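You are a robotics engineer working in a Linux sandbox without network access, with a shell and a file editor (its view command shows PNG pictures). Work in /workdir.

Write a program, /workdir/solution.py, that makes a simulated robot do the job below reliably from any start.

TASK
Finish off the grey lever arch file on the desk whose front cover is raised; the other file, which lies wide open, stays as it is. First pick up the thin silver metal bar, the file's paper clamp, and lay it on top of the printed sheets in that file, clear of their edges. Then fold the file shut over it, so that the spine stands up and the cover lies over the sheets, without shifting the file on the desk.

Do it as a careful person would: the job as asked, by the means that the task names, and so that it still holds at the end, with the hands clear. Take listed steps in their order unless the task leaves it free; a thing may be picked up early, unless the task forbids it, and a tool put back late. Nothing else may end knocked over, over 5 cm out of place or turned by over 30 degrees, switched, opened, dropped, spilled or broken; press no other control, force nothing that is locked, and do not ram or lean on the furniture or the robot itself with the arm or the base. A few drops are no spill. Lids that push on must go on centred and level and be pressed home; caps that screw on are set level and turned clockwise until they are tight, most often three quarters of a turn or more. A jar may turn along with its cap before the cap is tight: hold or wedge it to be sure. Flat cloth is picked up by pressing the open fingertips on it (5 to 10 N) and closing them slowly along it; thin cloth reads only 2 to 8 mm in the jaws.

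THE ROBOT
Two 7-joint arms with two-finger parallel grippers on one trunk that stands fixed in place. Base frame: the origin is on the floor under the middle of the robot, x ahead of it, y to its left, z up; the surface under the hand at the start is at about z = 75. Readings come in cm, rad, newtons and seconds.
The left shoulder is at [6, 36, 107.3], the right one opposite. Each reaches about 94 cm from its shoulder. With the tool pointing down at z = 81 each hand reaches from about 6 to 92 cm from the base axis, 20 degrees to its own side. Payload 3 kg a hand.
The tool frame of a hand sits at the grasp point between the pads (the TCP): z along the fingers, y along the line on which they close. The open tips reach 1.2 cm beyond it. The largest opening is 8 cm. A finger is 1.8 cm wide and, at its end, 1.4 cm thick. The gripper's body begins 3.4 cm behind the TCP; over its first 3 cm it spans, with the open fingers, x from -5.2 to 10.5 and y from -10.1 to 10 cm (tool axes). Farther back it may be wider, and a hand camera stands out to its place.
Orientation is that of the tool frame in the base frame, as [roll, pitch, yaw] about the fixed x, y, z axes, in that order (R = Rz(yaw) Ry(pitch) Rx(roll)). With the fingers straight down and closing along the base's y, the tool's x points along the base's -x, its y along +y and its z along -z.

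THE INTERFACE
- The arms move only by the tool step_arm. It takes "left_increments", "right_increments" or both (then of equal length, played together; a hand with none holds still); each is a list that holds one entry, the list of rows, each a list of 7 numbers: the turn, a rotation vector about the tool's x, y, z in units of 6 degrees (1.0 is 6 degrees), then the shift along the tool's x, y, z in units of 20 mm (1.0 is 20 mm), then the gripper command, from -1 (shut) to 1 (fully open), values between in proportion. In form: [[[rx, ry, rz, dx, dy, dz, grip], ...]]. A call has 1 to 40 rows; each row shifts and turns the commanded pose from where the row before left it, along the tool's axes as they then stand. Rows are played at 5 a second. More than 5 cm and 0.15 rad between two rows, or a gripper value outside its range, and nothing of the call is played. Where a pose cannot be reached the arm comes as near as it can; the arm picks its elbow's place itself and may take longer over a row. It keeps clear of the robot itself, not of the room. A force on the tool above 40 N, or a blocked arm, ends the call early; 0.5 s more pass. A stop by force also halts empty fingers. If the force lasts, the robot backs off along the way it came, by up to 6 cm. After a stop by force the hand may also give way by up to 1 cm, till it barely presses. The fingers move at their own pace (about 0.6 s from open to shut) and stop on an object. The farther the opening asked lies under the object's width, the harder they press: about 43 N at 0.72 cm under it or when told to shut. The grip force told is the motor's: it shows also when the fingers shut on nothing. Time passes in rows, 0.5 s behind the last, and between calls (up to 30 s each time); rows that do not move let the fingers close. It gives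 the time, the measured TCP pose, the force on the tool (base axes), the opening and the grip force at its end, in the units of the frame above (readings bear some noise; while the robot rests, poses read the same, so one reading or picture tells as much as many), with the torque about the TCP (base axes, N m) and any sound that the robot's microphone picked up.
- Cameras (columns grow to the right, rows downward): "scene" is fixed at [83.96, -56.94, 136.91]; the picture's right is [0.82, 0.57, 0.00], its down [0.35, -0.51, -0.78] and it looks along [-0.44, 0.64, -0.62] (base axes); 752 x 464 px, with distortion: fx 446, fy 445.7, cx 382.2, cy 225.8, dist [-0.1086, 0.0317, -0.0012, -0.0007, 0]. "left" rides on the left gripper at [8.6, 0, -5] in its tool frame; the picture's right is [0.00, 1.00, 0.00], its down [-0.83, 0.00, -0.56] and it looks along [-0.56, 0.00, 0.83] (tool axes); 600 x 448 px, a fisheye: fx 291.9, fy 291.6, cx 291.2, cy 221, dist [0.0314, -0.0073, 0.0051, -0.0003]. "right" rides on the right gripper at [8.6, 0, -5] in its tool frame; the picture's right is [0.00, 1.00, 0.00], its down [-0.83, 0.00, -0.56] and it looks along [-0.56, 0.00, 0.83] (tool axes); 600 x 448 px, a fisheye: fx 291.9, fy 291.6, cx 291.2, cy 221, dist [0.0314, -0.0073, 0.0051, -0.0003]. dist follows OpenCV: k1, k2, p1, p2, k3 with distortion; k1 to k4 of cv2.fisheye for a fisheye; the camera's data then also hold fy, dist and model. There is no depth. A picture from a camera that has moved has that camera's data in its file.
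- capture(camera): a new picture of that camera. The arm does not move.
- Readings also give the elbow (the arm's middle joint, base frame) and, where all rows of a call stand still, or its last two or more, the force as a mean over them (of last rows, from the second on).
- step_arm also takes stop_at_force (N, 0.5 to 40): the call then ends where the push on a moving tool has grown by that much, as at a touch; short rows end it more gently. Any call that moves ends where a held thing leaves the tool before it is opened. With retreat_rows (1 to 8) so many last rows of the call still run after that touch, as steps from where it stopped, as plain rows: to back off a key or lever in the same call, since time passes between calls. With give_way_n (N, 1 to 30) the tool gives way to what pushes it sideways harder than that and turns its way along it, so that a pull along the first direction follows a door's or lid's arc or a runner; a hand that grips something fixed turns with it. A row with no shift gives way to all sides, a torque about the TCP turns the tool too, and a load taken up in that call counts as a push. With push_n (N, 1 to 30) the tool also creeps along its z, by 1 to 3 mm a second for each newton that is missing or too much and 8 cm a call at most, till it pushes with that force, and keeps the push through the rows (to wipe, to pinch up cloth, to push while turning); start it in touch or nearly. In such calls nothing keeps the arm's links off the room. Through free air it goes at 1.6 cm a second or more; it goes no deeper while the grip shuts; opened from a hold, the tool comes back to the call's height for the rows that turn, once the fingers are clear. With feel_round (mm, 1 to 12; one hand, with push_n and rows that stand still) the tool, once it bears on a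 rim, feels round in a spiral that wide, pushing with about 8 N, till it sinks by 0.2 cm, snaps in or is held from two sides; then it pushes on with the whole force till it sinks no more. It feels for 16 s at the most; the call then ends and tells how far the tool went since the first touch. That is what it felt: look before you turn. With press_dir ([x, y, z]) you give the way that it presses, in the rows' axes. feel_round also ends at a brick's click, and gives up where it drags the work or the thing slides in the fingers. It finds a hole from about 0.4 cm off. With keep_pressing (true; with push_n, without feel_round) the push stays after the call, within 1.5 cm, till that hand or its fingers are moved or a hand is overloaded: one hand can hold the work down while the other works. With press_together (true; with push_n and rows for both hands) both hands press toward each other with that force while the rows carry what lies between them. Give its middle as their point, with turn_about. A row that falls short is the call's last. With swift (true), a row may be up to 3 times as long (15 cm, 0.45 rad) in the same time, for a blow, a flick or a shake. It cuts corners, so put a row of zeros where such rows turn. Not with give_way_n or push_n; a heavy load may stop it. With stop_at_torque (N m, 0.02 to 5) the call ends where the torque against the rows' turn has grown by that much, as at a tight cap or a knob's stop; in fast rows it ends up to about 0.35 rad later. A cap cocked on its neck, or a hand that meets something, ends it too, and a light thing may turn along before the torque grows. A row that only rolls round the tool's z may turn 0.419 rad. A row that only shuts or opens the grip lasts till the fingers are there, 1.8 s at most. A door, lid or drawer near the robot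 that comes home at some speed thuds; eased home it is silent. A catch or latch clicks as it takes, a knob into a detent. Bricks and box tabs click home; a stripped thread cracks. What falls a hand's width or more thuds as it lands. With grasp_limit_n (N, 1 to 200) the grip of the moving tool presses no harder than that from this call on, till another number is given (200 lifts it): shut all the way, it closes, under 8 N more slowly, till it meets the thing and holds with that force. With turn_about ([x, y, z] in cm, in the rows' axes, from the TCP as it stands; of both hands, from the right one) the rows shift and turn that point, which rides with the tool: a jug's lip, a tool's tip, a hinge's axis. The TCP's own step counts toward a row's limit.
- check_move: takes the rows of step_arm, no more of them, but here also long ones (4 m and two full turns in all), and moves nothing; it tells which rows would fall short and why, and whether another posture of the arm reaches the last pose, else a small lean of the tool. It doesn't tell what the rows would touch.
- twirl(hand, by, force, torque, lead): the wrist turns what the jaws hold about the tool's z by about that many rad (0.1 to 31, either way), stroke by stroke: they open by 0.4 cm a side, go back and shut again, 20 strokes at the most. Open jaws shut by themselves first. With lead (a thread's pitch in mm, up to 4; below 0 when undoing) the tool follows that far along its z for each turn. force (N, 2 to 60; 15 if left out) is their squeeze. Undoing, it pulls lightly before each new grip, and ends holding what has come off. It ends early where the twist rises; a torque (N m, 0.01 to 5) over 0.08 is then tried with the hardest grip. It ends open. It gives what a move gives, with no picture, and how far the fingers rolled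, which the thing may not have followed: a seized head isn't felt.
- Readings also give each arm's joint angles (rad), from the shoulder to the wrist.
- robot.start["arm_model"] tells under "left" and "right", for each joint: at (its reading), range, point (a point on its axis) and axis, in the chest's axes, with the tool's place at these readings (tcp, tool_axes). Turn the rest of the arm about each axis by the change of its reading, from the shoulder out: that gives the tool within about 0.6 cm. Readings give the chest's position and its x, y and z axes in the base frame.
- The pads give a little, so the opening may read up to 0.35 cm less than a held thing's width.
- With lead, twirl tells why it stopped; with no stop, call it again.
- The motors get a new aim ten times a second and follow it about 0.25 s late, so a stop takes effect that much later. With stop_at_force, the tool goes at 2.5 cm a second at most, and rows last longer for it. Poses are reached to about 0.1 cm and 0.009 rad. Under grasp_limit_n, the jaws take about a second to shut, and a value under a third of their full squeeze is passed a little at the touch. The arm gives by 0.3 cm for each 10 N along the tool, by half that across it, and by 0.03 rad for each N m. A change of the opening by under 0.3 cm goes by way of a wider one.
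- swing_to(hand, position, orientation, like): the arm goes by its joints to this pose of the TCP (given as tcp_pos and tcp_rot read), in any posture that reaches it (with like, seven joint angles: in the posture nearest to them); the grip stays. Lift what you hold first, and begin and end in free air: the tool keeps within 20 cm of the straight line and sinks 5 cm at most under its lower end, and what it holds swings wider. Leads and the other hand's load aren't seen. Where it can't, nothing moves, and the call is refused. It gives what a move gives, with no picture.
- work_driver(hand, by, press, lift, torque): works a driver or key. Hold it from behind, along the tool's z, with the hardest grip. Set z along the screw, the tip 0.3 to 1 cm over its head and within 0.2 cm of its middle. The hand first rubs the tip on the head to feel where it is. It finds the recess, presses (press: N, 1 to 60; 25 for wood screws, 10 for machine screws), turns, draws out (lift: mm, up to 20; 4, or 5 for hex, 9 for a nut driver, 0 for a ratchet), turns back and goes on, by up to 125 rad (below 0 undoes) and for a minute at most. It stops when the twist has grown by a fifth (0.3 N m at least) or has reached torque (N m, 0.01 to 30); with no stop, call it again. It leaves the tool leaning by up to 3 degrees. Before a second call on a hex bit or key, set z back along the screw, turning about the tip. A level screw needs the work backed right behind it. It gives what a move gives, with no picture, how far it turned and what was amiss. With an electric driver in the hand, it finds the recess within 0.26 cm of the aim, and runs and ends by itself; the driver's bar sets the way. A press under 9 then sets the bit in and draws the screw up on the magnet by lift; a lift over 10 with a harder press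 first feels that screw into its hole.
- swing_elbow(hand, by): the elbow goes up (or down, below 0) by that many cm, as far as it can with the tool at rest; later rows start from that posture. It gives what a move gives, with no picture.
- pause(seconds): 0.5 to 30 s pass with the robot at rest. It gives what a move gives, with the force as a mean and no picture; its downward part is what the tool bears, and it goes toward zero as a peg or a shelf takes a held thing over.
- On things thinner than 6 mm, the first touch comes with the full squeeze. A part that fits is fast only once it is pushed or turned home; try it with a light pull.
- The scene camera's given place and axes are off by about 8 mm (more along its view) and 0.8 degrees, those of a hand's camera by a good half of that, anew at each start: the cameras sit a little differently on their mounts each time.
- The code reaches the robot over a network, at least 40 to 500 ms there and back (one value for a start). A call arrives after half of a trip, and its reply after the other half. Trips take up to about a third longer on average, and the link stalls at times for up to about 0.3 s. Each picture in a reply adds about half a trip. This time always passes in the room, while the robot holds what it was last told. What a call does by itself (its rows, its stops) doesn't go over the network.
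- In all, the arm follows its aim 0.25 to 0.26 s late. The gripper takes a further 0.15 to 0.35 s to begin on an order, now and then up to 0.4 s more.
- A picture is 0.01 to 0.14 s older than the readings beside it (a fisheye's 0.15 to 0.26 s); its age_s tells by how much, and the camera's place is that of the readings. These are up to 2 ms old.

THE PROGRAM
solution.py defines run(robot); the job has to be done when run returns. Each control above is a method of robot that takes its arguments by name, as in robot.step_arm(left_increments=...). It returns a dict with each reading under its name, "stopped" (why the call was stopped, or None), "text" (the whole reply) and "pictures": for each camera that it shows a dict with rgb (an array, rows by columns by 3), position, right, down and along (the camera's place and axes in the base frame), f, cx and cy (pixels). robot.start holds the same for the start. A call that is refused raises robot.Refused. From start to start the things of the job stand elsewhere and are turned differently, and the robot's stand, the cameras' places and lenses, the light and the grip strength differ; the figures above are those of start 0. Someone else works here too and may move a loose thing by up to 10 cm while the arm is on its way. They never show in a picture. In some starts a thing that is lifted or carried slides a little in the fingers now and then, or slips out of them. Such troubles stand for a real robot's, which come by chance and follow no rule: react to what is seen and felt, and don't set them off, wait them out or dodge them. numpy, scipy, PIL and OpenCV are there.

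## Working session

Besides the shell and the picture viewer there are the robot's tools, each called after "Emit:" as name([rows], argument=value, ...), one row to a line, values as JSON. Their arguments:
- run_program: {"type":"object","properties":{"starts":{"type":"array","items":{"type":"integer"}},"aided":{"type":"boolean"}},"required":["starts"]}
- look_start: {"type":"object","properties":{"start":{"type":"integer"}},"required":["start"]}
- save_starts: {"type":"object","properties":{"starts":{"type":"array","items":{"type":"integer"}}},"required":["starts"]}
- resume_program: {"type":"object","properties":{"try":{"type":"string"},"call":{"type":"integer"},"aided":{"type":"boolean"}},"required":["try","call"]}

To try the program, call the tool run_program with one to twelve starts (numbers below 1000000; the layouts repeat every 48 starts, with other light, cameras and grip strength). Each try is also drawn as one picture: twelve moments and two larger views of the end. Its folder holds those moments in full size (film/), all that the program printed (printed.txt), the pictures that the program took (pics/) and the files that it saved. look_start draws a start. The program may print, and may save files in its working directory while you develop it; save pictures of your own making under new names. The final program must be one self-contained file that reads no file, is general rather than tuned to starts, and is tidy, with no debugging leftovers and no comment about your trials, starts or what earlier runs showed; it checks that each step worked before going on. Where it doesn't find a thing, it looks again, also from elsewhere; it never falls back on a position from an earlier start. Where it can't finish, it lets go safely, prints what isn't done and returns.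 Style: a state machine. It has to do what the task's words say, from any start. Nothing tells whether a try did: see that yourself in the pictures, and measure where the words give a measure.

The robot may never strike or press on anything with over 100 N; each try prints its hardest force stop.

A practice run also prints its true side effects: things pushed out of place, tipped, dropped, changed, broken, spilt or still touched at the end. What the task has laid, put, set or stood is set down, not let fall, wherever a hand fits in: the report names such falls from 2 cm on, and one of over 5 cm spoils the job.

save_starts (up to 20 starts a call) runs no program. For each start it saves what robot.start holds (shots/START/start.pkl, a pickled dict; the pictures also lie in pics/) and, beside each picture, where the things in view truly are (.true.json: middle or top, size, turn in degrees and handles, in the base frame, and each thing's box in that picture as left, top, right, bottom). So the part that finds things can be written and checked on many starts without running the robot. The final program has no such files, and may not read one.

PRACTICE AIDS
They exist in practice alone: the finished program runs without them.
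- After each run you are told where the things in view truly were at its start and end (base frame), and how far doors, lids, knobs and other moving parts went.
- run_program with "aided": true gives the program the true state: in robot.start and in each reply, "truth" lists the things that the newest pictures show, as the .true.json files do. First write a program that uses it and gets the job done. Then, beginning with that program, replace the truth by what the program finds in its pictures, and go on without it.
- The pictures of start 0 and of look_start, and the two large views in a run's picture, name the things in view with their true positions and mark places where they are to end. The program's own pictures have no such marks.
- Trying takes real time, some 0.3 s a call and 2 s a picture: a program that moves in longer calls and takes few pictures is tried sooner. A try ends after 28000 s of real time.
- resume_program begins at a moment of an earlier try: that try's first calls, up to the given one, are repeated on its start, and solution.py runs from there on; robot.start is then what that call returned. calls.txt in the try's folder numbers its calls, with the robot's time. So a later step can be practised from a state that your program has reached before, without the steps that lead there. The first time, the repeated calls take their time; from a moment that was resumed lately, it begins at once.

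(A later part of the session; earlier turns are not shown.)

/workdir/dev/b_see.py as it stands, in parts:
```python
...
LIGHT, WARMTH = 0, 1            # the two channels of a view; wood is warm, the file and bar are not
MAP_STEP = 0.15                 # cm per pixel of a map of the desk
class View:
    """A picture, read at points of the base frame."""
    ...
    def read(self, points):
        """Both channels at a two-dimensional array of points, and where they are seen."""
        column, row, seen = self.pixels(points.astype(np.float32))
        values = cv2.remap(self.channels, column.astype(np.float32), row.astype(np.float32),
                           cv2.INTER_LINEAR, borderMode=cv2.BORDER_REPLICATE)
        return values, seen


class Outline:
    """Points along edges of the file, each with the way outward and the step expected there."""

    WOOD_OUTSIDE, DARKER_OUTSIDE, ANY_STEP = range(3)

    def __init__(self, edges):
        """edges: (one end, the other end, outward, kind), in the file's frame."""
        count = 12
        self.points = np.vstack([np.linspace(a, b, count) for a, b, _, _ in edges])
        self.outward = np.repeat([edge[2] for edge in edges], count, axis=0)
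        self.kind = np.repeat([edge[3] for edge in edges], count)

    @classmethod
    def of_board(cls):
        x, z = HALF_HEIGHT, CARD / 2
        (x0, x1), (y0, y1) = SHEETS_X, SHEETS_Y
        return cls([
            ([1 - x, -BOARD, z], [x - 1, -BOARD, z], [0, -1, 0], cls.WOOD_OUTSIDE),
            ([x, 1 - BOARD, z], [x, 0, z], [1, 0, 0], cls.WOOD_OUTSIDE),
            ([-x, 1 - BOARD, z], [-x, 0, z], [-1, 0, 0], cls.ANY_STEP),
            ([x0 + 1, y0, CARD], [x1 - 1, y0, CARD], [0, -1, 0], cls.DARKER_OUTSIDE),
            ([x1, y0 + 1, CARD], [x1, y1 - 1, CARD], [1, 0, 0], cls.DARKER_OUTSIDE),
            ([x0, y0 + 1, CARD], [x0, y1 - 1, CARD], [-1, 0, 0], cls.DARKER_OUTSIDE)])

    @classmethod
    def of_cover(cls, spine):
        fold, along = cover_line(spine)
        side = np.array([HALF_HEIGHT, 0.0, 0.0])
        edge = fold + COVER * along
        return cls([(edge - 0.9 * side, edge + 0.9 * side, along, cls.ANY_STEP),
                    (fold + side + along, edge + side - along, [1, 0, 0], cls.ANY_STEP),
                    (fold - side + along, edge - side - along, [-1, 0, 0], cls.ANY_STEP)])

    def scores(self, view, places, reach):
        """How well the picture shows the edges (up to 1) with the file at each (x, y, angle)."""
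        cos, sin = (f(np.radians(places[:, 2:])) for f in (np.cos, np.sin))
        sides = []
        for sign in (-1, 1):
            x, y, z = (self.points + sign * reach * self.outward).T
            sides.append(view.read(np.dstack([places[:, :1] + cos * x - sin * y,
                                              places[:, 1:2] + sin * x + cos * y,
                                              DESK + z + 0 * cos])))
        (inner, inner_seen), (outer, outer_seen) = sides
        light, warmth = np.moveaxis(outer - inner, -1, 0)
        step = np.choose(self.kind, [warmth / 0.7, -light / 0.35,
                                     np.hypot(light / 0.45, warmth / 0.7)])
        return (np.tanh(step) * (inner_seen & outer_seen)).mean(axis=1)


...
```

View /workdir/tmp/m1.png

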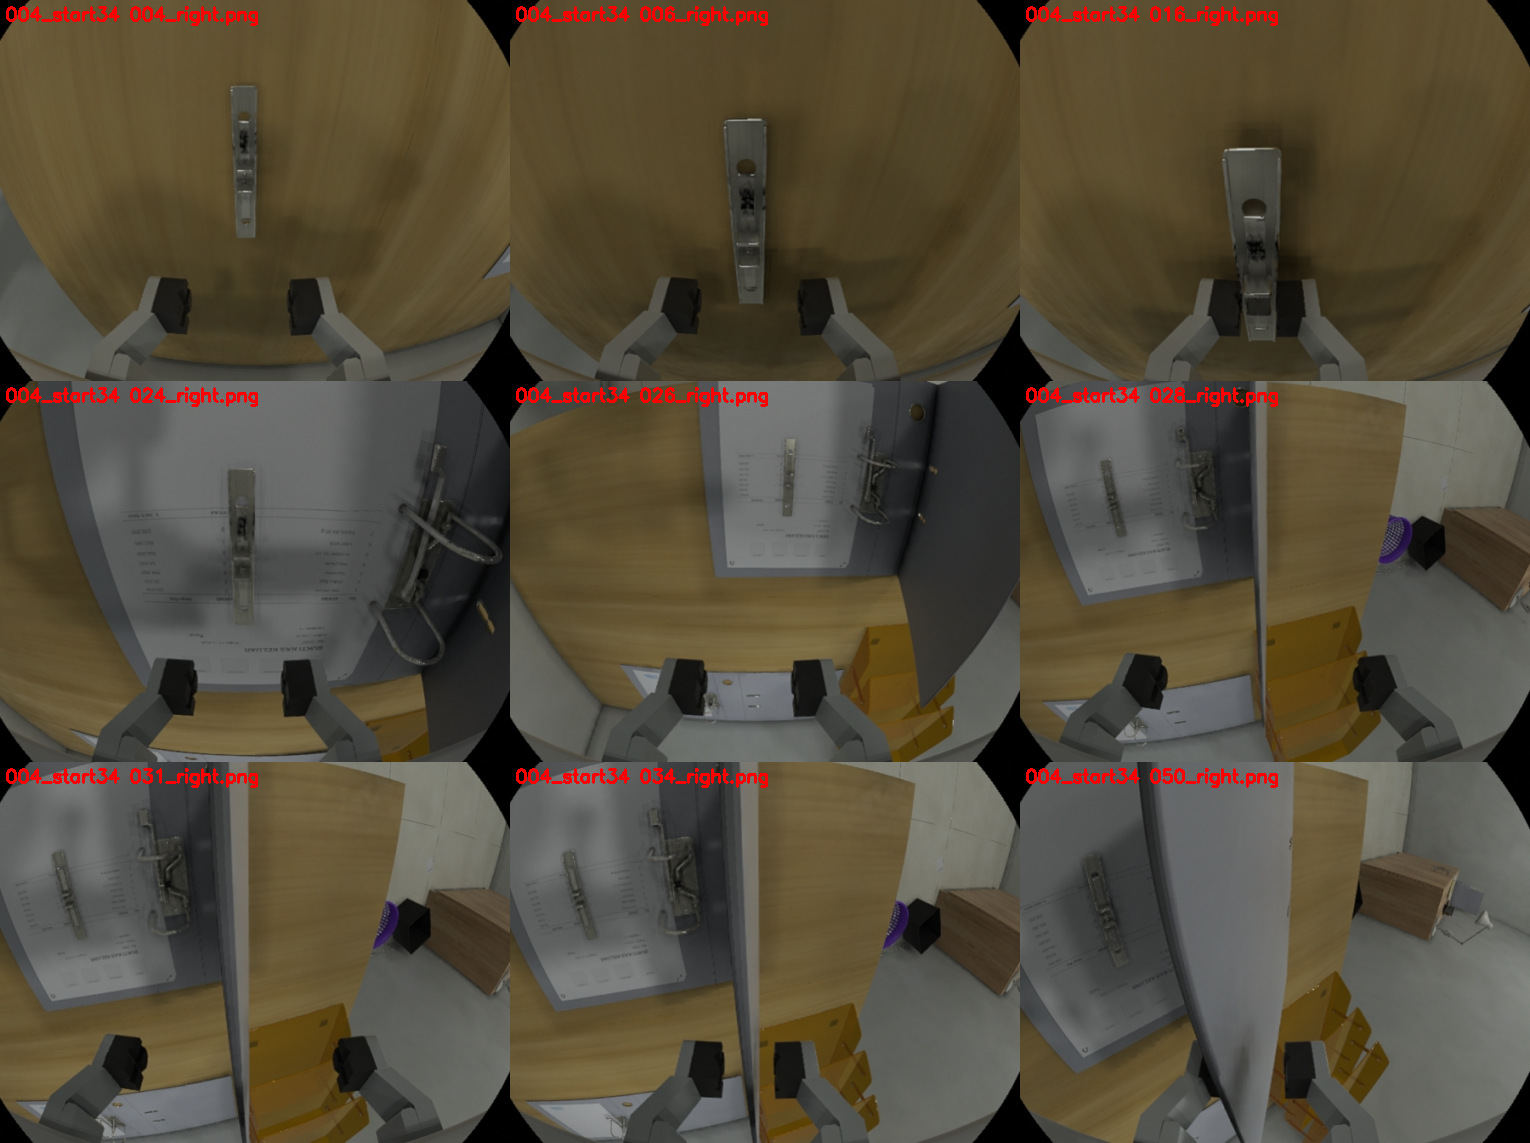

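```bash
cd /workdir && cat > dev/a_base.py <<'EOF'
"""Lay the paper clamp on the sheets of the lever arch file, then fold the file shut.

The right hand picks the bar up and sets it down on the sheets. It then takes the
cover's edge loosely between its fingers and lowers it onto the arches. The file is
light and slides easily, so the right hand holds the back board while the left hand
pushes the spine upright and the arches snap through the cover's eyelets.

Lengths are in cm, angles in degrees, forces in N.
"""
import itertools
from collections import Counter
from dataclasses import dataclass, replace
from enum import Enum, auto

import cv2
import numpy as np
from scipy.spatial.transform import Rotation

DESK = 75.0                     # nominal height of the desk; felt again where it matters
UP = np.array([0.0, 0.0, 1.0])

# The hand and the arm.
TIP = 1.2                       # the fingertips reach this far beyond the TCP
HALF_FINGER = 0.9
WIDE = 8.0                      # largest opening
RIGHT_SHOULDER = np.array([6.0, -36.0, 107.3])
WRIST_BACK, WRIST_OUT = 20.7, 8.8
ARM_LENGTH = 71.9               # shoulder to wrist, stretched

# The bar.
BAR_LENGTH, BAR_WIDTH = 11.8, 1.5

# The file. Its frame lies on the desk, under the middle of the fold between back board
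# and spine: x runs along that fold, y from the board's free edge toward the spine.
HALF_HEIGHT = 17.5
BOARD, SPINE, COVER = 28.15, 7.0, 28.0
CARD = 0.27                     # thickness of the boards
SHEETS_X, SHEETS_Y = (-14.8, 15.3), (-25.5, -4.3)
MECHANISM_Y = -7.5              # the lever and the arches stand beyond this line
COVER_FOLD = 108.0              # the raised cover rests against the spine at this angle
ON_ARCHES = 70.5                # at this angle of the spine the cover meets the arches


def direction(angle):
    """The level unit vector that is turned by this angle from the base's x."""
    return np.array([np.cos(np.radians(angle)), np.sin(np.radians(angle)), 0.0])


def turn_between_lines(a, b):
    """The smallest turn that lays a line at angle b onto one at angle a."""
    return (a - b + 90.0) % 180.0 - 90.0


@dataclass
class Bar:
    centre: np.ndarray
    angle: float

    def ends(self):
        return self.centre + np.outer([-0.5, 0.5], BAR_LENGTH * direction(self.angle))


@dataclass
class File:
    origin: np.ndarray
    angle: float

    def axes(self):
        return np.column_stack([direction(self.angle), direction(self.angle + 90), UP])

    def to_base(self, points):
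        return np.asarray(points, float) @ self.axes().T + self.origin

    def from_base(self, points):
        return (np.asarray(points, float) - self.origin) @ self.axes()

    def cover_edge(self, x, spine):
        """A point of the cover's free edge, with the spine raised by this angle."""
        angles = np.radians([spine, spine + COVER_FOLD])
        lengths = np.array([SPINE, COVER])
        return self.to_base([x, lengths @ np.cos(angles), lengths @ np.sin(angles) + CARD / 2])

    def has_on_sheets(self, bar, margin):
        x, y, _ = self.from_base(bar.ends()).T
        room = min(x.min() - SHEETS_X[0], SHEETS_X[1] - x.max(),
                   y.min() - SHEETS_Y[0], SHEETS_Y[1] - y.max())
        return room > margin + BAR_WIDTH / 2


EOF
python - <<'EOF'
s=open('/workdir/dev/b_see.py').read()
head=s[:s.index('class Outline:')]
tail='''class Outline:
    """Points along edges of the file, each with the way outward and the step expected there."""

    WOOD_OUTSIDE, DARKER_OUTSIDE, ANY_STEP = range(3)

    def __init__(self, edges):
        """edges: (one end, the other end, outward, kind), in the file's frame."""
        count = 12
        self.points = np.vstack([np.linspace(a, b, count) for a, b, _, _ in edges])
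        self.outward = np.repeat([edge[2] for edge in edges], count, axis=0)
        self.kind = np.repeat([edge[3] for edge in edges], count)

    @classmethod
    def board_edges(cls):
        x = HALF_HEIGHT
        return [([1 - x, -BOARD], [x - 1, -BOARD], [0, -1], cls.WOOD_OUTSIDE),
                ([x, 1 - BOARD], [x, 0], [1, 0], cls.WOOD_OUTSIDE),
                ([-x, 1 - BOARD], [-x, 0], [-1, 0], cls.ANY_STEP)]

    @classmethod
    def sheet_edges(cls):
        (x0, x1), (y0, y1) = SHEETS_X, SHEETS_Y
        return [([x0 + 1, y0], [x1 - 1, y0], [0, -1], cls.DARKER_OUTSIDE),
                ([x1, y0 + 1], [x1, y1 - 1], [1, 0], cls.DARKER_OUTSIDE),
                ([x0, y0 + 1], [x0, y1 - 1], [-1, 0], cls.DARKER_OUTSIDE)]

    def scores(self, view, places, reach):
        """How well the picture shows the edges (up to 1) with the file at each (x, y, angle)."""
        cos, sin = (f(np.radians(places[:, 2:])) for f in (np.cos, np.sin))
        sides = []
        for sign in (-1, 1):
            x, y = (self.points + sign * reach * self.outward).T
            x, y = places[:, :1] + cos * x - sin * y, places[:, 1:2] + sin * x + cos * y
            sides.append(view.read(np.dstack([x, y, np.full_like(x, DESK + CARD)])))
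        (inner, inner_seen), (outer, outer_seen) = sides
        light, warmth = np.moveaxis(outer - inner, -1, 0)
        step = np.choose(self.kind, [warmth / 0.7, -light / 0.35,
                                     np.hypot(light / 0.45, warmth / 0.7)])
        return (np.tanh(step) * (inner_seen & outer_seen)).mean(axis=1)


def grid(centre, spans, steps):
    lines = [c + step * np.arange(-round(span / step), round(span / step) + 1)
             for c, span, step in zip(centre, spans, steps)]
    return np.stack(np.meshgrid(*lines, indexing="ij"), axis=-1).reshape(-1, len(lines))


def fit_file(view):
    """The best fit of a back board with open sheets within the arms' reach, and its score."""
    outline = Outline(Outline.board_edges() + Outline.sheet_edges())
    place = (60.0, 15.0, 0.0)
    for spans, steps, reach in [((27, 27, 30), (1.5, 1.5, 5), 1.2),
                                ((2, 2, 6), (0.5, 0.5, 1.5), 0.6),
                                ((0.6, 0.6, 1.5), (0.1, 0.1, 0.25), 0.3)]:
        places = grid(place, spans, steps)
        place = places[outline.scores(view, places, reach).argmax()]
    score = outline.scores(view, place[None], 0.8)[0]
    return File(np.array([place[0], place[1], DESK]), place[2]), score


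def find_file(view):
    file, score = fit_file(view)
    return file if score > 0.35 else None


def sheets_score(view, file):
    """How plainly the edges of the sheets show where they should be (up to 1)."""
    place = np.array([[*file.origin[:2], file.angle]])
    return Outline(Outline.sheet_edges()).scores(view, place, 0.8)[0]


def bar_template(angle):
    """Weights that favour a strip of the bar's size at this angle with nothing around it."""
    half = round((BAR_LENGTH / 2 + 2) / MAP_STEP)
    x, y = MAP_STEP * np.mgrid[-half:half + 1, -half:half + 1]
    cos, sin, _ = direction(angle)
    along, across = x * cos + y * sin, y * cos - x * sin

    def strip(a, b, length, width):
        mask = (np.clip((length / 2 - abs(along - a)) / MAP_STEP + 0.5, 0, 1)
                * np.clip((width / 2 - abs(across - b)) / MAP_STEP + 0.5, 0, 1))
        return np.float32(mask / mask.sum())

    beside = sum(strip(0, b * (BAR_WIDTH / 2 + 0.7), BAR_LENGTH, 1.0) for b in (-1, 1)) / 2
    beyond = sum(strip(a * (BAR_LENGTH / 2 + 0.8), 0, 1.2, BAR_WIDTH) for a in (-1, 1)) / 2
    return strip(0, 0, BAR_LENGTH, BAR_WIDTH) - 0.8 * beside - 0.3 * beyond


def oddness(view, file, points):
    """How far each point of a map stands out (0 to 1) from the desk or the file around it."""
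    values, seen = view.read(points)
    around = np.empty_like(values)
    for channel, low, span in ((LIGHT, 1.5, 4.2), (WARMTH, -1.0, 3.0)):
        levels = np.uint8(np.clip((values[..., channel] - low) / span * 255 + 0.5, 0, 255))
        median = cv2.medianBlur(levels, 2 * round(2.3 / MAP_STEP) + 1)
        around[..., channel] = median / 255 * span + low
    light, warmth = np.moveaxis(values - around, -1, 0)
    x, y, _ = np.moveaxis(file.from_base(points), -1, 0)
    on_file = (abs(x) < HALF_HEIGHT) & (y > -BOARD - 1)
    ground = (on_file | (around[..., WARMTH] > 0.35)) & (y < MECHANISM_Y)
    return np.float32(np.tanh(np.hypot(light / 0.45, warmth / 0.25)) * (seen & ground))


def fit_bar(view, file, centre, span):
    """The best fit of the bar within this span of a centre, and its score."""
    x, y = np.meshgrid(*[c + np.arange(-span - 8, span + 8, MAP_STEP) for c in centre[:2]],
                       indexing="ij")
    points = np.dstack([x, y, np.full_like(x, DESK + 0.45)])
    odd = oddness(view, file, points)

    def best_at(angle):
        template = bar_template(angle)
        scores = cv2.matchTemplate(odd, template, cv2.TM_CCORR)
        i, j = np.add(np.unravel_index(scores.argmax(), scores.shape), len(template) // 2)
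        return Bar(np.array([x[i, j], y[i, j], DESK]), angle), scores.max()

    rough, _ = max(map(best_at, np.arange(0.0, 180.0, 5.0)), key=lambda fit: fit[1])
    return max(map(best_at, rough.angle + np.arange(-3.0, 4.0)), key=lambda fit: fit[1])


def find_bar(view, file, centre, span):
    bar, score = fit_bar(view, file, centre, span)
    return bar if score > 0.3 else None


'''
open('/workdir/dev/b_see.py','w').write(head+tail)
EOF
cat > dev/c_move.py <<'EOF'
# ---------------------------------------------------------------- moving

DOWN = np.diag([-1.0, 1.0, -1.0])


@dataclass
class Pose:
    """A pose of the TCP. With no angles the fingers point down and close along the base's y.

    The heading is not wrapped, so that it also tells which way round the wrist has turned.
    A lean tips the fingers toward the heading, a roll toward the left of it.
    """
    position: np.ndarray
    heading: float = 0.0
    lean: float = 0.0
    roll: float = 0.0

    @classmethod
    def standing_on(cls, point, heading, lean):
        """The pose that has the lowest edge of the fingertips at this point."""
        pose = cls(np.asarray(point, float), heading, lean)
        return pose.moved(pose.position - pose.foot())

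    def axes(self):
        angles = [self.heading, -self.lean, self.roll]
        return Rotation.from_euler("ZYX", angles, degrees=True).as_matrix() @ DOWN

    def foot(self):
        """The middle of the lowest edge of the fingertips."""
        return self.position + self.axes() @ [np.clip(self.lean / 5, -1, 1) * HALF_FINGER, 0, TIP]

    def moved(self, shift):
        return replace(self, position=self.position + shift)

    def at_height(self, z):
        return self.moved((z - self.position[2]) * UP)

    def numbers(self):
        return np.array([*self.position, self.heading, self.lean, self.roll])


class Arm:
    """One arm. It keeps track of the commanded pose, from which the rows count."""

    def __init__(self, robot, side):
        self.robot, self.side = robot, side
        self.reply = robot.start
        self.opening = WIDE
        self.aim = Pose(np.zeros(3))
        self.aim = self.pose()

    def reading(self, name):
        return self.reply[f"{self.side}_{name}"]

    def pose(self):
        """The measured pose."""
        axes = Rotation.from_euler("xyz", self.reading("tcp_rot")).as_matrix()
        heading, pitch, roll = Rotation.from_matrix(axes @ DOWN).as_euler("ZYX", degrees=True)
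        heading += 360 * round((self.aim.heading - heading) / 360)
        return Pose(np.array(self.reading("tcp_pos"), float), heading, -pitch, roll)

    def force(self):
        return np.array(self.reply.get(f"{self.side}_mean force", self.reading("force")))

    def look(self):
        picture = self.robot.capture(camera=self.side)["pictures"][self.side]
        pose = self.pose()
        return View(picture, (pose.position, pose.axes(), self.reading("gripper_width")))

    def steps(self, poses, step):
        """The rows that lead through these poses, each with the pose at which it ends."""
        last = self.aim
        for goal in poses:
            start, change = last.numbers(), goal.numbers() - last.numbers()
            count = max(np.linalg.norm(change[:3]) / step, np.abs(change[3:]).sum() / 7.5, 1)
            for share in np.linspace(0, 1, int(np.ceil(count)) + 1)[1:]:
                numbers = start + share * change
                pose = Pose(numbers[:3], *numbers[3:])
                turn = Rotation.from_matrix(last.axes().T @ pose.axes()).as_rotvec(degrees=True)
                shift = last.axes().T @ (pose.position - last.position)
                row = [*turn / 6, *shift / 2, 2 * self.opening / WIDE - 1]
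                yield [float(value) for value in row], pose
                last = pose

    def can_reach(self, *poses):
        rows = [row for row, _ in self.steps(poses, 10.0)][:40]
        reply = self.robot.check_move(**{f"{self.side}_increments": [rows]})
        return f"{self.side} hand would fall short" not in reply

    def play(self, *poses, step=3.0, rest=2, **options):
        """Command these poses one after the other, then rest; False if the call was stopped."""
        steps = list(self.steps([*poses, *[poses[-1]] * rest], step))
        for first in range(0, len(steps), 40):
            rows, ends = zip(*steps[first:first + 40])
            self.reply = self.robot.step_arm(**{f"{self.side}_increments": [list(rows)]}, **options)
            if self.reply["stopped"]:
                reached = self.pose().numbers()
                self.aim = min(ends, key=lambda pose: np.abs(pose.numbers() - reached).sum())
                self.aim = replace(self.aim, position=reached[:3])
                return False
            self.aim = ends[-1]
        return True

    def go(self, *poses, step=3.0):
        """Move through free air; whether the hand got to the last pose."""
        for path in (poses, poses[-1:]):
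            if not self.play(*path, step=step):
                return False
            miss = self.pose().numbers() - self.aim.numbers()
            if np.linalg.norm(miss[:3]) < 0.35 and np.abs(miss[3:]).max() < 2.0:
                return True
            self.aim = self.pose()
        return False

    def travel(self, goal, height):
        """Go to a pose by a way that keeps at least at this height."""
        return self.go(self.aim.at_height(max(self.aim.position[2], height)),
                       goal.at_height(max(goal.position[2], height)), goal)

    def set_jaws(self, opening):
        self.opening = opening
        self.play(self.aim, rest=3)

    def touch_down(self, lowest, force=3.0):
        """Lower the fingertips, down to this height at most; their height if they met something."""
        start = self.aim
        if self.play(start.moved((lowest - start.foot()[2]) * UP), step=0.3, rest=0,
                     stop_at_force=force):
            return None
        self.aim = start.at_height(self.aim.position[2])
        return self.pose().foot()[2]


def within_reach(pose):
    """Whether the right arm is long enough for this pose, with the wrist clear of its stops."""
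    along = pose.axes()[:, 2]
    to_wrist = pose.position - WRIST_BACK * along - RIGHT_SHOULDER
    depth = to_wrist @ along
    length = np.hypot(depth, np.linalg.norm(to_wrist - depth * along) - WRIST_OUT)
    twist = pose.heading - np.degrees(np.arctan2(to_wrist[1], to_wrist[0]))
    return length < ARM_LENGTH - 1.2 and -105 < twist < 195


@dataclass
class Grasp:
    pose: Pose                  # with the fingertips on the desk
    offset: float               # of the fingertips from the bar's middle, along the heading
    opening: float


def grasps(bar, heading_now):
    """Ways to take the bar that are within reach, the plainest first.

    A far bar is taken off its middle, with the hand leaning, or with the jaws askew,
    which turn it straight as they shut.
    """
    def effort(option):
        line, skew, lean, offset = option
        turning = abs(line + skew - heading_now) + abs(line + skew - 30)
        return abs(skew) / 4 + abs(lean) / 10 + 0.6 * abs(offset) + turning / 150

    options = itertools.product(bar.angle % 180 + np.array([-180, 0, 180]), range(-45, 46, 15),
                                (-35, -25, -15, 0, 10, 20), (-4.0, -2.0, 0.0, 2.0, 4.0))
    for line, skew, lean, offset in sorted(options, key=effort):
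        pose = Pose.standing_on(bar.centre + offset * direction(line), line + skew, lean)
        if within_reach(pose):
            yield Grasp(pose, offset, 4.4 + abs(skew) / 20)


EOF
cat > dev/d_job.py <<'EOF'
# ---------------------------------------------------------------- the job

PARKED_LEFT = np.array([44.0, 48.0, 111.0])
LOOKOUTS = [np.array(place, float) for place in
            [(50, -24, 106), (70, -27, 100), (42, -40, 100), (62, -45, 98), (38, -22, 100)]]
HOVER, CARRY = 4.0, 3.0         # heights of the fingertips: for a last look, and with the bar
BAR_PLACE_Y = -17.0             # on the sheets, with the hand clear of the arches
CAGE = 3.0                      # the opening in which the cover's edge rides loosely
BRACE_LEAN, PUSH_LEAN = -40.0, -30.0
TRIES = 6                       # how often a state may be entered


class State(Enum):
    FIND_FILE = auto()
    FIND_BAR = auto()
    PICK_BAR = auto()
    LAY_BAR = auto()
    CHECK_BAR = auto()
    LOWER_COVER = auto()
    CHECK_COVER = auto()
    PUSH_SPINE = auto()
    CHECK_SHUT = auto()
    DONE = auto()
    GIVE_UP = auto()


class Job:
    """Each state has a method of its name, which returns the next state."""

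    def __init__(self, robot):
        self.robot = robot
        self.right, self.left = Arm(robot, "right"), Arm(robot, "left")
        self.file = self.bar = self.grasp = None
        self.lookouts = list(LOOKOUTS)
        self.bar_set_down = False
        self.visits = Counter()
        self.undone = ["the bar is not laid on the sheets", "the file is not shut"]

    def run(self):
        state = State.FIND_FILE
        try:
            while state not in (State.DONE, State.GIVE_UP):
                self.visits[state] += 1
                if self.visits[state] > TRIES:
                    break
                state = getattr(self, state.name.lower())()
        except self.robot.Refused as refusal:
            print(f"The robot refused a call: {refusal}")
        self.clear_hands()
        print("Not done: " + "; ".join(self.undone) if self.undone else "Done.")

    # ---- looking

    def scene(self):
        return View(self.robot.capture(camera="scene")["pictures"]["scene"])

    def view_from(self, place):
        self.right.travel(Pose(place), DESK + 12)
        return self.right.look()

    def view_of_file(self, x=-8.0, y=-22.0, z=24.0):
        return self.view_from(self.file.to_base([x, y, z]))

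    def find_file(self):
        self.left.travel(Pose(PARKED_LEFT), PARKED_LEFT[2])
        for place in LOOKOUTS:
            self.file = find_file(self.view_from(place)) or find_file(self.scene())
            if self.file:
                self.file = find_file(self.view_of_file())
            if self.file:
                return State.FIND_BAR
        return State.GIVE_UP

    def bar_views(self):
        """Views in which to seek the bar, each with the middle and the span of the search."""
        if self.bar:
            x, y, _ = self.file.from_base(self.bar.centre)
            place = self.file.to_base([x - 6, min(y, -20.0), 20.0])
            place[0] = min(place[0], 70.0)
            yield self.view_from(place), self.bar.centre, 16
        for _ in LOOKOUTS:
            place = self.lookouts.pop(0)
            self.lookouts.append(place)
            yield self.view_from(place), place + [10, 0, 0], 22
        yield self.scene(), (68, -28), 30

    def find_bar(self):
        self.right.set_jaws(WIDE)
        for view, centre, span in self.bar_views():
            bar = find_bar(view, self.file, centre, span)
            if bar:
                self.bar = bar
                return self.judge_bar()
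        return State.GIVE_UP

    def judge_bar(self):
        if not (self.bar_set_down and self.file.has_on_sheets(self.bar, margin=1.5)):
            return State.PICK_BAR
        self.undone = ["the file is not shut"]
        return State.LOWER_COVER

    # ---- the bar

    def holds_bar(self):
        return self.right.opening == 0 and 0.3 < self.right.reading("gripper_width") < BAR_WIDTH + 0.6

    def plan_grasp(self):
        for grasp in itertools.islice(grasps(self.bar, self.right.aim.heading), 25):
            if self.right.can_reach(grasp.pose.moved(HOVER * UP), grasp.pose):
                return grasp
        return None

    def hover_over_bar(self):
        """Move over the bar until a close look finds it where the hand is aimed; the grasp."""
        arm = self.right
        for _ in range(5):
            grasp = self.plan_grasp()
            if grasp is None:
                return None
            hover = grasp.pose.moved(HOVER * UP)
            far = np.abs(hover.numbers() - arm.aim.numbers()) > [3, 3, 3, 15, 15, 15]
            arm.opening = grasp.opening
            arm.travel(hover, hover.position[2] + (6 if far.any() else 0))
            aimed_at, seen = self.bar, find_bar(arm.look(), self.file, self.bar.centre, 12)
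            if seen is None:
                return None
            self.bar = seen
            shift = seen.centre - aimed_at.centre
            if np.linalg.norm(shift) < 0.8 and abs(turn_between_lines(seen.angle, aimed_at.angle)) < 6:
                return replace(grasp, pose=grasp.pose.moved(shift))
        return None

    def pick_bar(self):
        arm = self.right
        self.bar_set_down = False
        self.grasp = self.hover_over_bar()
        if self.grasp is None or not arm.go(self.grasp.pose.moved(HOVER * UP)):
            return State.FIND_BAR
        height = arm.touch_down(DESK - 0.8)
        if height is not None and height < DESK + 1.2:
            arm.play(arm.aim.moved(0.08 * UP))
            arm.set_jaws(0)
            if self.holds_bar():
                arm.go(arm.aim.moved(CARRY * UP), step=1.0)
            if self.holds_bar():
                return State.LAY_BAR
        return self.let_go(State.FIND_BAR)

    def let_go(self, next_state):
        """Set the bar down if it is held, open the jaws and rise."""
        arm = self.right
        if self.holds_bar():
            arm.touch_down(DESK - 0.5)
        arm.set_jaws(4.0)
        arm.go(arm.aim.moved(HOVER * UP), step=1.5)
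        return next_state

    def plan_laying(self):
        """The pose that lays the held bar along the middle of the sheets."""
        held = self.grasp.pose
        headings = sorted(self.file.angle + np.array([0, 180]), key=lambda h: abs(h - held.heading))
        for x, heading in itertools.product((0.0, -2.0, -4.0), headings):
            point = self.file.to_base([x, BAR_PLACE_Y, 0]) + self.grasp.offset * direction(heading)
            pose = Pose.standing_on(point, heading, held.lean)
            if within_reach(pose):
                return pose
        return None

    def lay_bar(self):
        arm = self.right
        seen = find_file(self.scene())
        if seen and np.linalg.norm(seen.origin - self.file.origin) > 4.0:
            self.file = seen
        goal = self.plan_laying()
        if goal is None:
            return self.let_go(State.FIND_BAR)
        above = goal.moved((CARRY + CARD) * UP)
        arrived = arm.go(above.moved(-12 * self.file.axes()[:, 1]), above, step=2.0)
        if arrived and self.holds_bar():
            height = arm.touch_down(DESK - 0.5)
            self.bar_set_down = height is not None and height < DESK + 2 and self.holds_bar()
        pose = arm.pose()
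        self.bar = Bar(pose.foot() - self.grasp.offset * direction(pose.heading), pose.heading)
        if not self.bar_set_down:
            return self.let_go(State.FIND_BAR)
        arm.set_jaws(4.0)
        arm.go(arm.aim.moved(HOVER * UP), step=1.5)
        return State.CHECK_BAR

    def check_bar(self):
        view = self.view_of_file()
        self.file = find_file(view) or self.file
        bar = find_bar(view, self.file, self.bar.centre, 6)
        if bar is None:
            return State.FIND_BAR
        self.bar = bar
        return self.judge_bar()

    # ---- the cover

    def carrying_cover(self, x, spine):
        """The pose in which the cover's edge rests on the lower finger, 2 cm from its tip."""
        pose = Pose(self.file.cover_edge(x, spine), self.file.angle,
                    roll=COVER_FOLD - 90 + spine / 2)
        return pose.moved(pose.axes() @ [0, (CAGE - CARD) / 2, 2.0 - TIP])

    def lower_cover(self):
        """Tip the cover over and let it down onto the arches without ever pinching it."""
        arm = self.right
        for x in np.arange(0.0, -15.0, -2.0):
            path = [self.carrying_cover(x, spine) for spine in np.linspace(3, ON_ARCHES - 1, 28)]
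            above = path[0].moved(-6 * path[0].axes()[:, 2])
            if within_reach(above) and within_reach(path[0]):
                break
        arm.opening = WIDE
        if arm.travel(above, above.position[2]) and arm.play(path[0], step=0.5, stop_at_force=4):
            arm.set_jaws(CAGE)
            if arm.play(*path[1:], step=1.5):
                arm.set_jaws(WIDE)
                arm.go(arm.aim.moved(-9 * self.file.axes()[:, 1]), step=1.5)
                return State.CHECK_COVER
        arm.set_jaws(WIDE)
        arm.go(arm.aim.moved(-6 * arm.aim.axes()[:, 2]), step=1.5)
        arm.go(arm.aim.moved(-18 * self.file.axes()[:, 1]))
        return State.CHECK_COVER

    def check_cover(self):
        view = self.view_of_file()
        reopened = find_file(view)
        if reopened and sheets_score(view, reopened) > 0.3:
            self.file = reopened
            return State.LOWER_COVER
        return State.PUSH_SPINE

    # ---- the spine

    def bracing(self, y, z):
        """The right hand's pose at the board's free edge, leaning away from the cover."""
        return Pose.standing_on(self.file.to_base([0, y, z]), self.file.angle - 90, BRACE_LEAN)

    def pushing(self, y, z=4.9):
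        """The left hand's pose with the leading edge of its fingertips at y, behind the spine."""
        return Pose.standing_on(self.file.to_base([0, y + 1.55, z]), self.file.angle + 90, PUSH_LEAN)

    def feel_board_edge(self):
        """Dab toward the board till the fingertips stand higher; its edge's y and the desk's z."""
        arm = self.right
        places = np.arange(-BOARD - 1.6, -BOARD + 1.7, 0.3)
        if not (arm.travel(self.bracing(-BOARD - 7, 2.0), DESK + 10)
                and arm.go(self.bracing(places[0], 1.5), step=1.5)):
            return None
        if arm.touch_down(DESK - 0.8) is None:
            return None
        desk = arm.aim.foot()[2] - DESK
        heights = []
        for y in places:
            arm.play(arm.aim.at_height(self.bracing(y, desk + 0.7).position[2]),
                     self.bracing(y, desk + 0.7), self.bracing(y, desk - 0.2), step=0.4)
            heights.append(arm.pose().foot()[2])
            rise = heights[-1] - np.median(heights[:-1] or heights)
            if rise > CARD / 2.5:
                felt = self.file.from_base(arm.pose().foot())[1]
                return felt + max(CARD - rise, 0) / np.tan(np.radians(-BRACE_LEAN)), desk
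        return None

    def push_spine(self):
        """Hold the board's edge under the slanted fingertips and push the spine upright."""
        right, left = self.right, self.left
        toward_spine = self.file.axes()[:, 1]
        felt = self.feel_board_edge()
        if felt:
            edge, desk = felt
            self.file = File(self.file.origin + (edge + BOARD) * toward_spine, self.file.angle)
            brace = self.bracing(-BOARD - 0.25, desk + 0.7)
            right.play(right.aim.at_height(brace.position[2]), brace, brace.moved(-1.1 * UP), step=0.3)
            if (right.force()[2] > 4 and left.travel(self.pushing(7.0, 9.0), DESK + 20)
                    and left.go(self.pushing(3.8), step=1.5)):
                limit = 8 + 4 * min(self.visits[State.PUSH_SPINE], 3)
                for y in np.arange(1.2, -1.3, -0.2):
                    if not left.play(self.pushing(y), step=0.2) or left.force() @ toward_spine > limit:
                        break
                left.play(left.aim.moved(1.2 * toward_spine), step=0.2)
                left.go(self.pushing(4.0), self.pushing(7.0, 15.0), step=2.0)
        # Take the weight off before drawing back, or the file would come along.
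        right.play(right.aim.moved((DESK + 0.35 - right.aim.foot()[2]) * UP), step=0.2)
        right.go(right.aim.moved(-5 * toward_spine), step=0.7)
        return State.CHECK_SHUT

    def check_shut(self):
        """Feel the cover's height: when shut, it slopes down from the spine to the board."""
        arm, y = self.right, -21.0
        if not arm.travel(self.bracing(y, 9.5), DESK + 11):
            return State.CHECK_SHUT
        height = arm.touch_down(DESK + 1.0, force=2.5)
        arm.go(self.bracing(y, 9.5), step=1.5)
        if height is None:
            return State.CHECK_COVER
        if height > DESK + SPINE * (1 + y / BOARD) + 1.6:
            return State.PUSH_SPINE
        self.undone = []
        return State.DONE

    def clear_hands(self):
        if self.holds_bar():
            self.let_go(None)
        for arm in (self.right, self.left):
            arm.go(arm.aim.at_height(max(arm.aim.position[2], DESK + 25)))


def run(robot):
    Job(robot).run()
EOF
cat > dev/z_dev.py <<'EOF'


# ---- dev only
def _instrument():
    g = globals()
    def wrap(name):
        f = g[name]
        def w(*a, **k):
            r = f(*a, **k)
            if name == 'fit_file': print('   fit_file', np.round(r[0].origin[:2], 2), round(r[0].angle, 2), 'score %.2f' % r[1])
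            elif name == 'fit_bar': print('   fit_bar', np.round(r[0].centre[:2], 2), round(r[0].angle, 1), 'score %.2f' % r[1])
            else: print('  ', name, r)
            return r
        g[name] = w
    for n in ('fit_file', 'fit_bar', 'sheets_score'): wrap(n)
    for st in State:
        n = st.name.lower()
        if hasattr(Job, n):
            def mk(f, n):
                def w(self):
                    print('==', n, 't', max(self.right.reply['time'], self.left.reply['time']))
                    return f(self)
                return w
            setattr(Job, n, mk(getattr(Job, n), n))
    for n in ('plan_grasp', 'plan_laying', 'feel_board_edge'):
        def mk(f, n):
            def w(self):
                r = f(self); print('  ', n, r); return r
            return w
        setattr(Job, n, mk(getattr(Job, n), n))
    play = Arm.play
    def p(self, *poses, **k):
        r = play(self, *poses, **k)
        m = self.pose().numbers()
        heard = [l for l in self.reply['text'].split('\n') if 'hear' in l]
        print('      ', self.side[0], np.round(m, 2).tolist(), 'err', np.round(m - poses[-1].numbers(), 2).tolist(), 'w', self.reading('gripper_width'), 'f', np.round(self.force(), 1).tolist(), (self.reply['stopped'] or '')[:110], heard or '')
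        return r
    Arm.play = p
    look = Arm.look
    def lk(self):
        v = look(self); _views.append((v.picture, v.hand)); return v
    Arm.look = lk
_views = []
_instrument()
def run(robot):
    import pickle
    try:
        Job(robot).run()
    finally:
        pickle.dump(_views, open('views.pkl', 'wb'))
EOF
cat > dev/build.sh <<'EOF'
#!/bin/sh
cd /workdir
if [ "$1" = final ]; then cat dev/a_base.py dev/b_see.py dev/c_move.py dev/d_job.py > solution.py
else cat dev/a_base.py dev/b_see.py dev/c_move.py dev/d_job.py dev/z_dev.py > solution.py; fi
python -c "import ast;ast.parse(open('solution.py').read())" && python -c "import solution"
EOF
chmod +x dev/build.sh; dev/build.sh; grep -n -A3 "fall short" runs/*/printed.txt | head
```

```text
runs/003_start0/printed.txt:3:dict_keys(['stopped', 'text', 'right hand would fall short', 'truth', 'pictures']) right hand would fall short: row 12, 13, 14, 15, 16 (row 12: the arm is stretched; short by 2.5 cm and 0.0 rad; no clear posture reaches the last pose from here)
runs/003_start0/printed.txt-4-every row is in reach
runs/003_start0/printed.txt-5-time: 3.2
runs/003_start0/printed.txt-6-left_tcp_pos: [53.81, 35.25, 108.64]
```

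```bash
cd /workdir && sed -i 's/yield \[float(value) for value in row\], pose/yield np.round(row, 6).tolist(), pose/' dev/c_move.py && dev/build.sh
```

```text
(no output)
```

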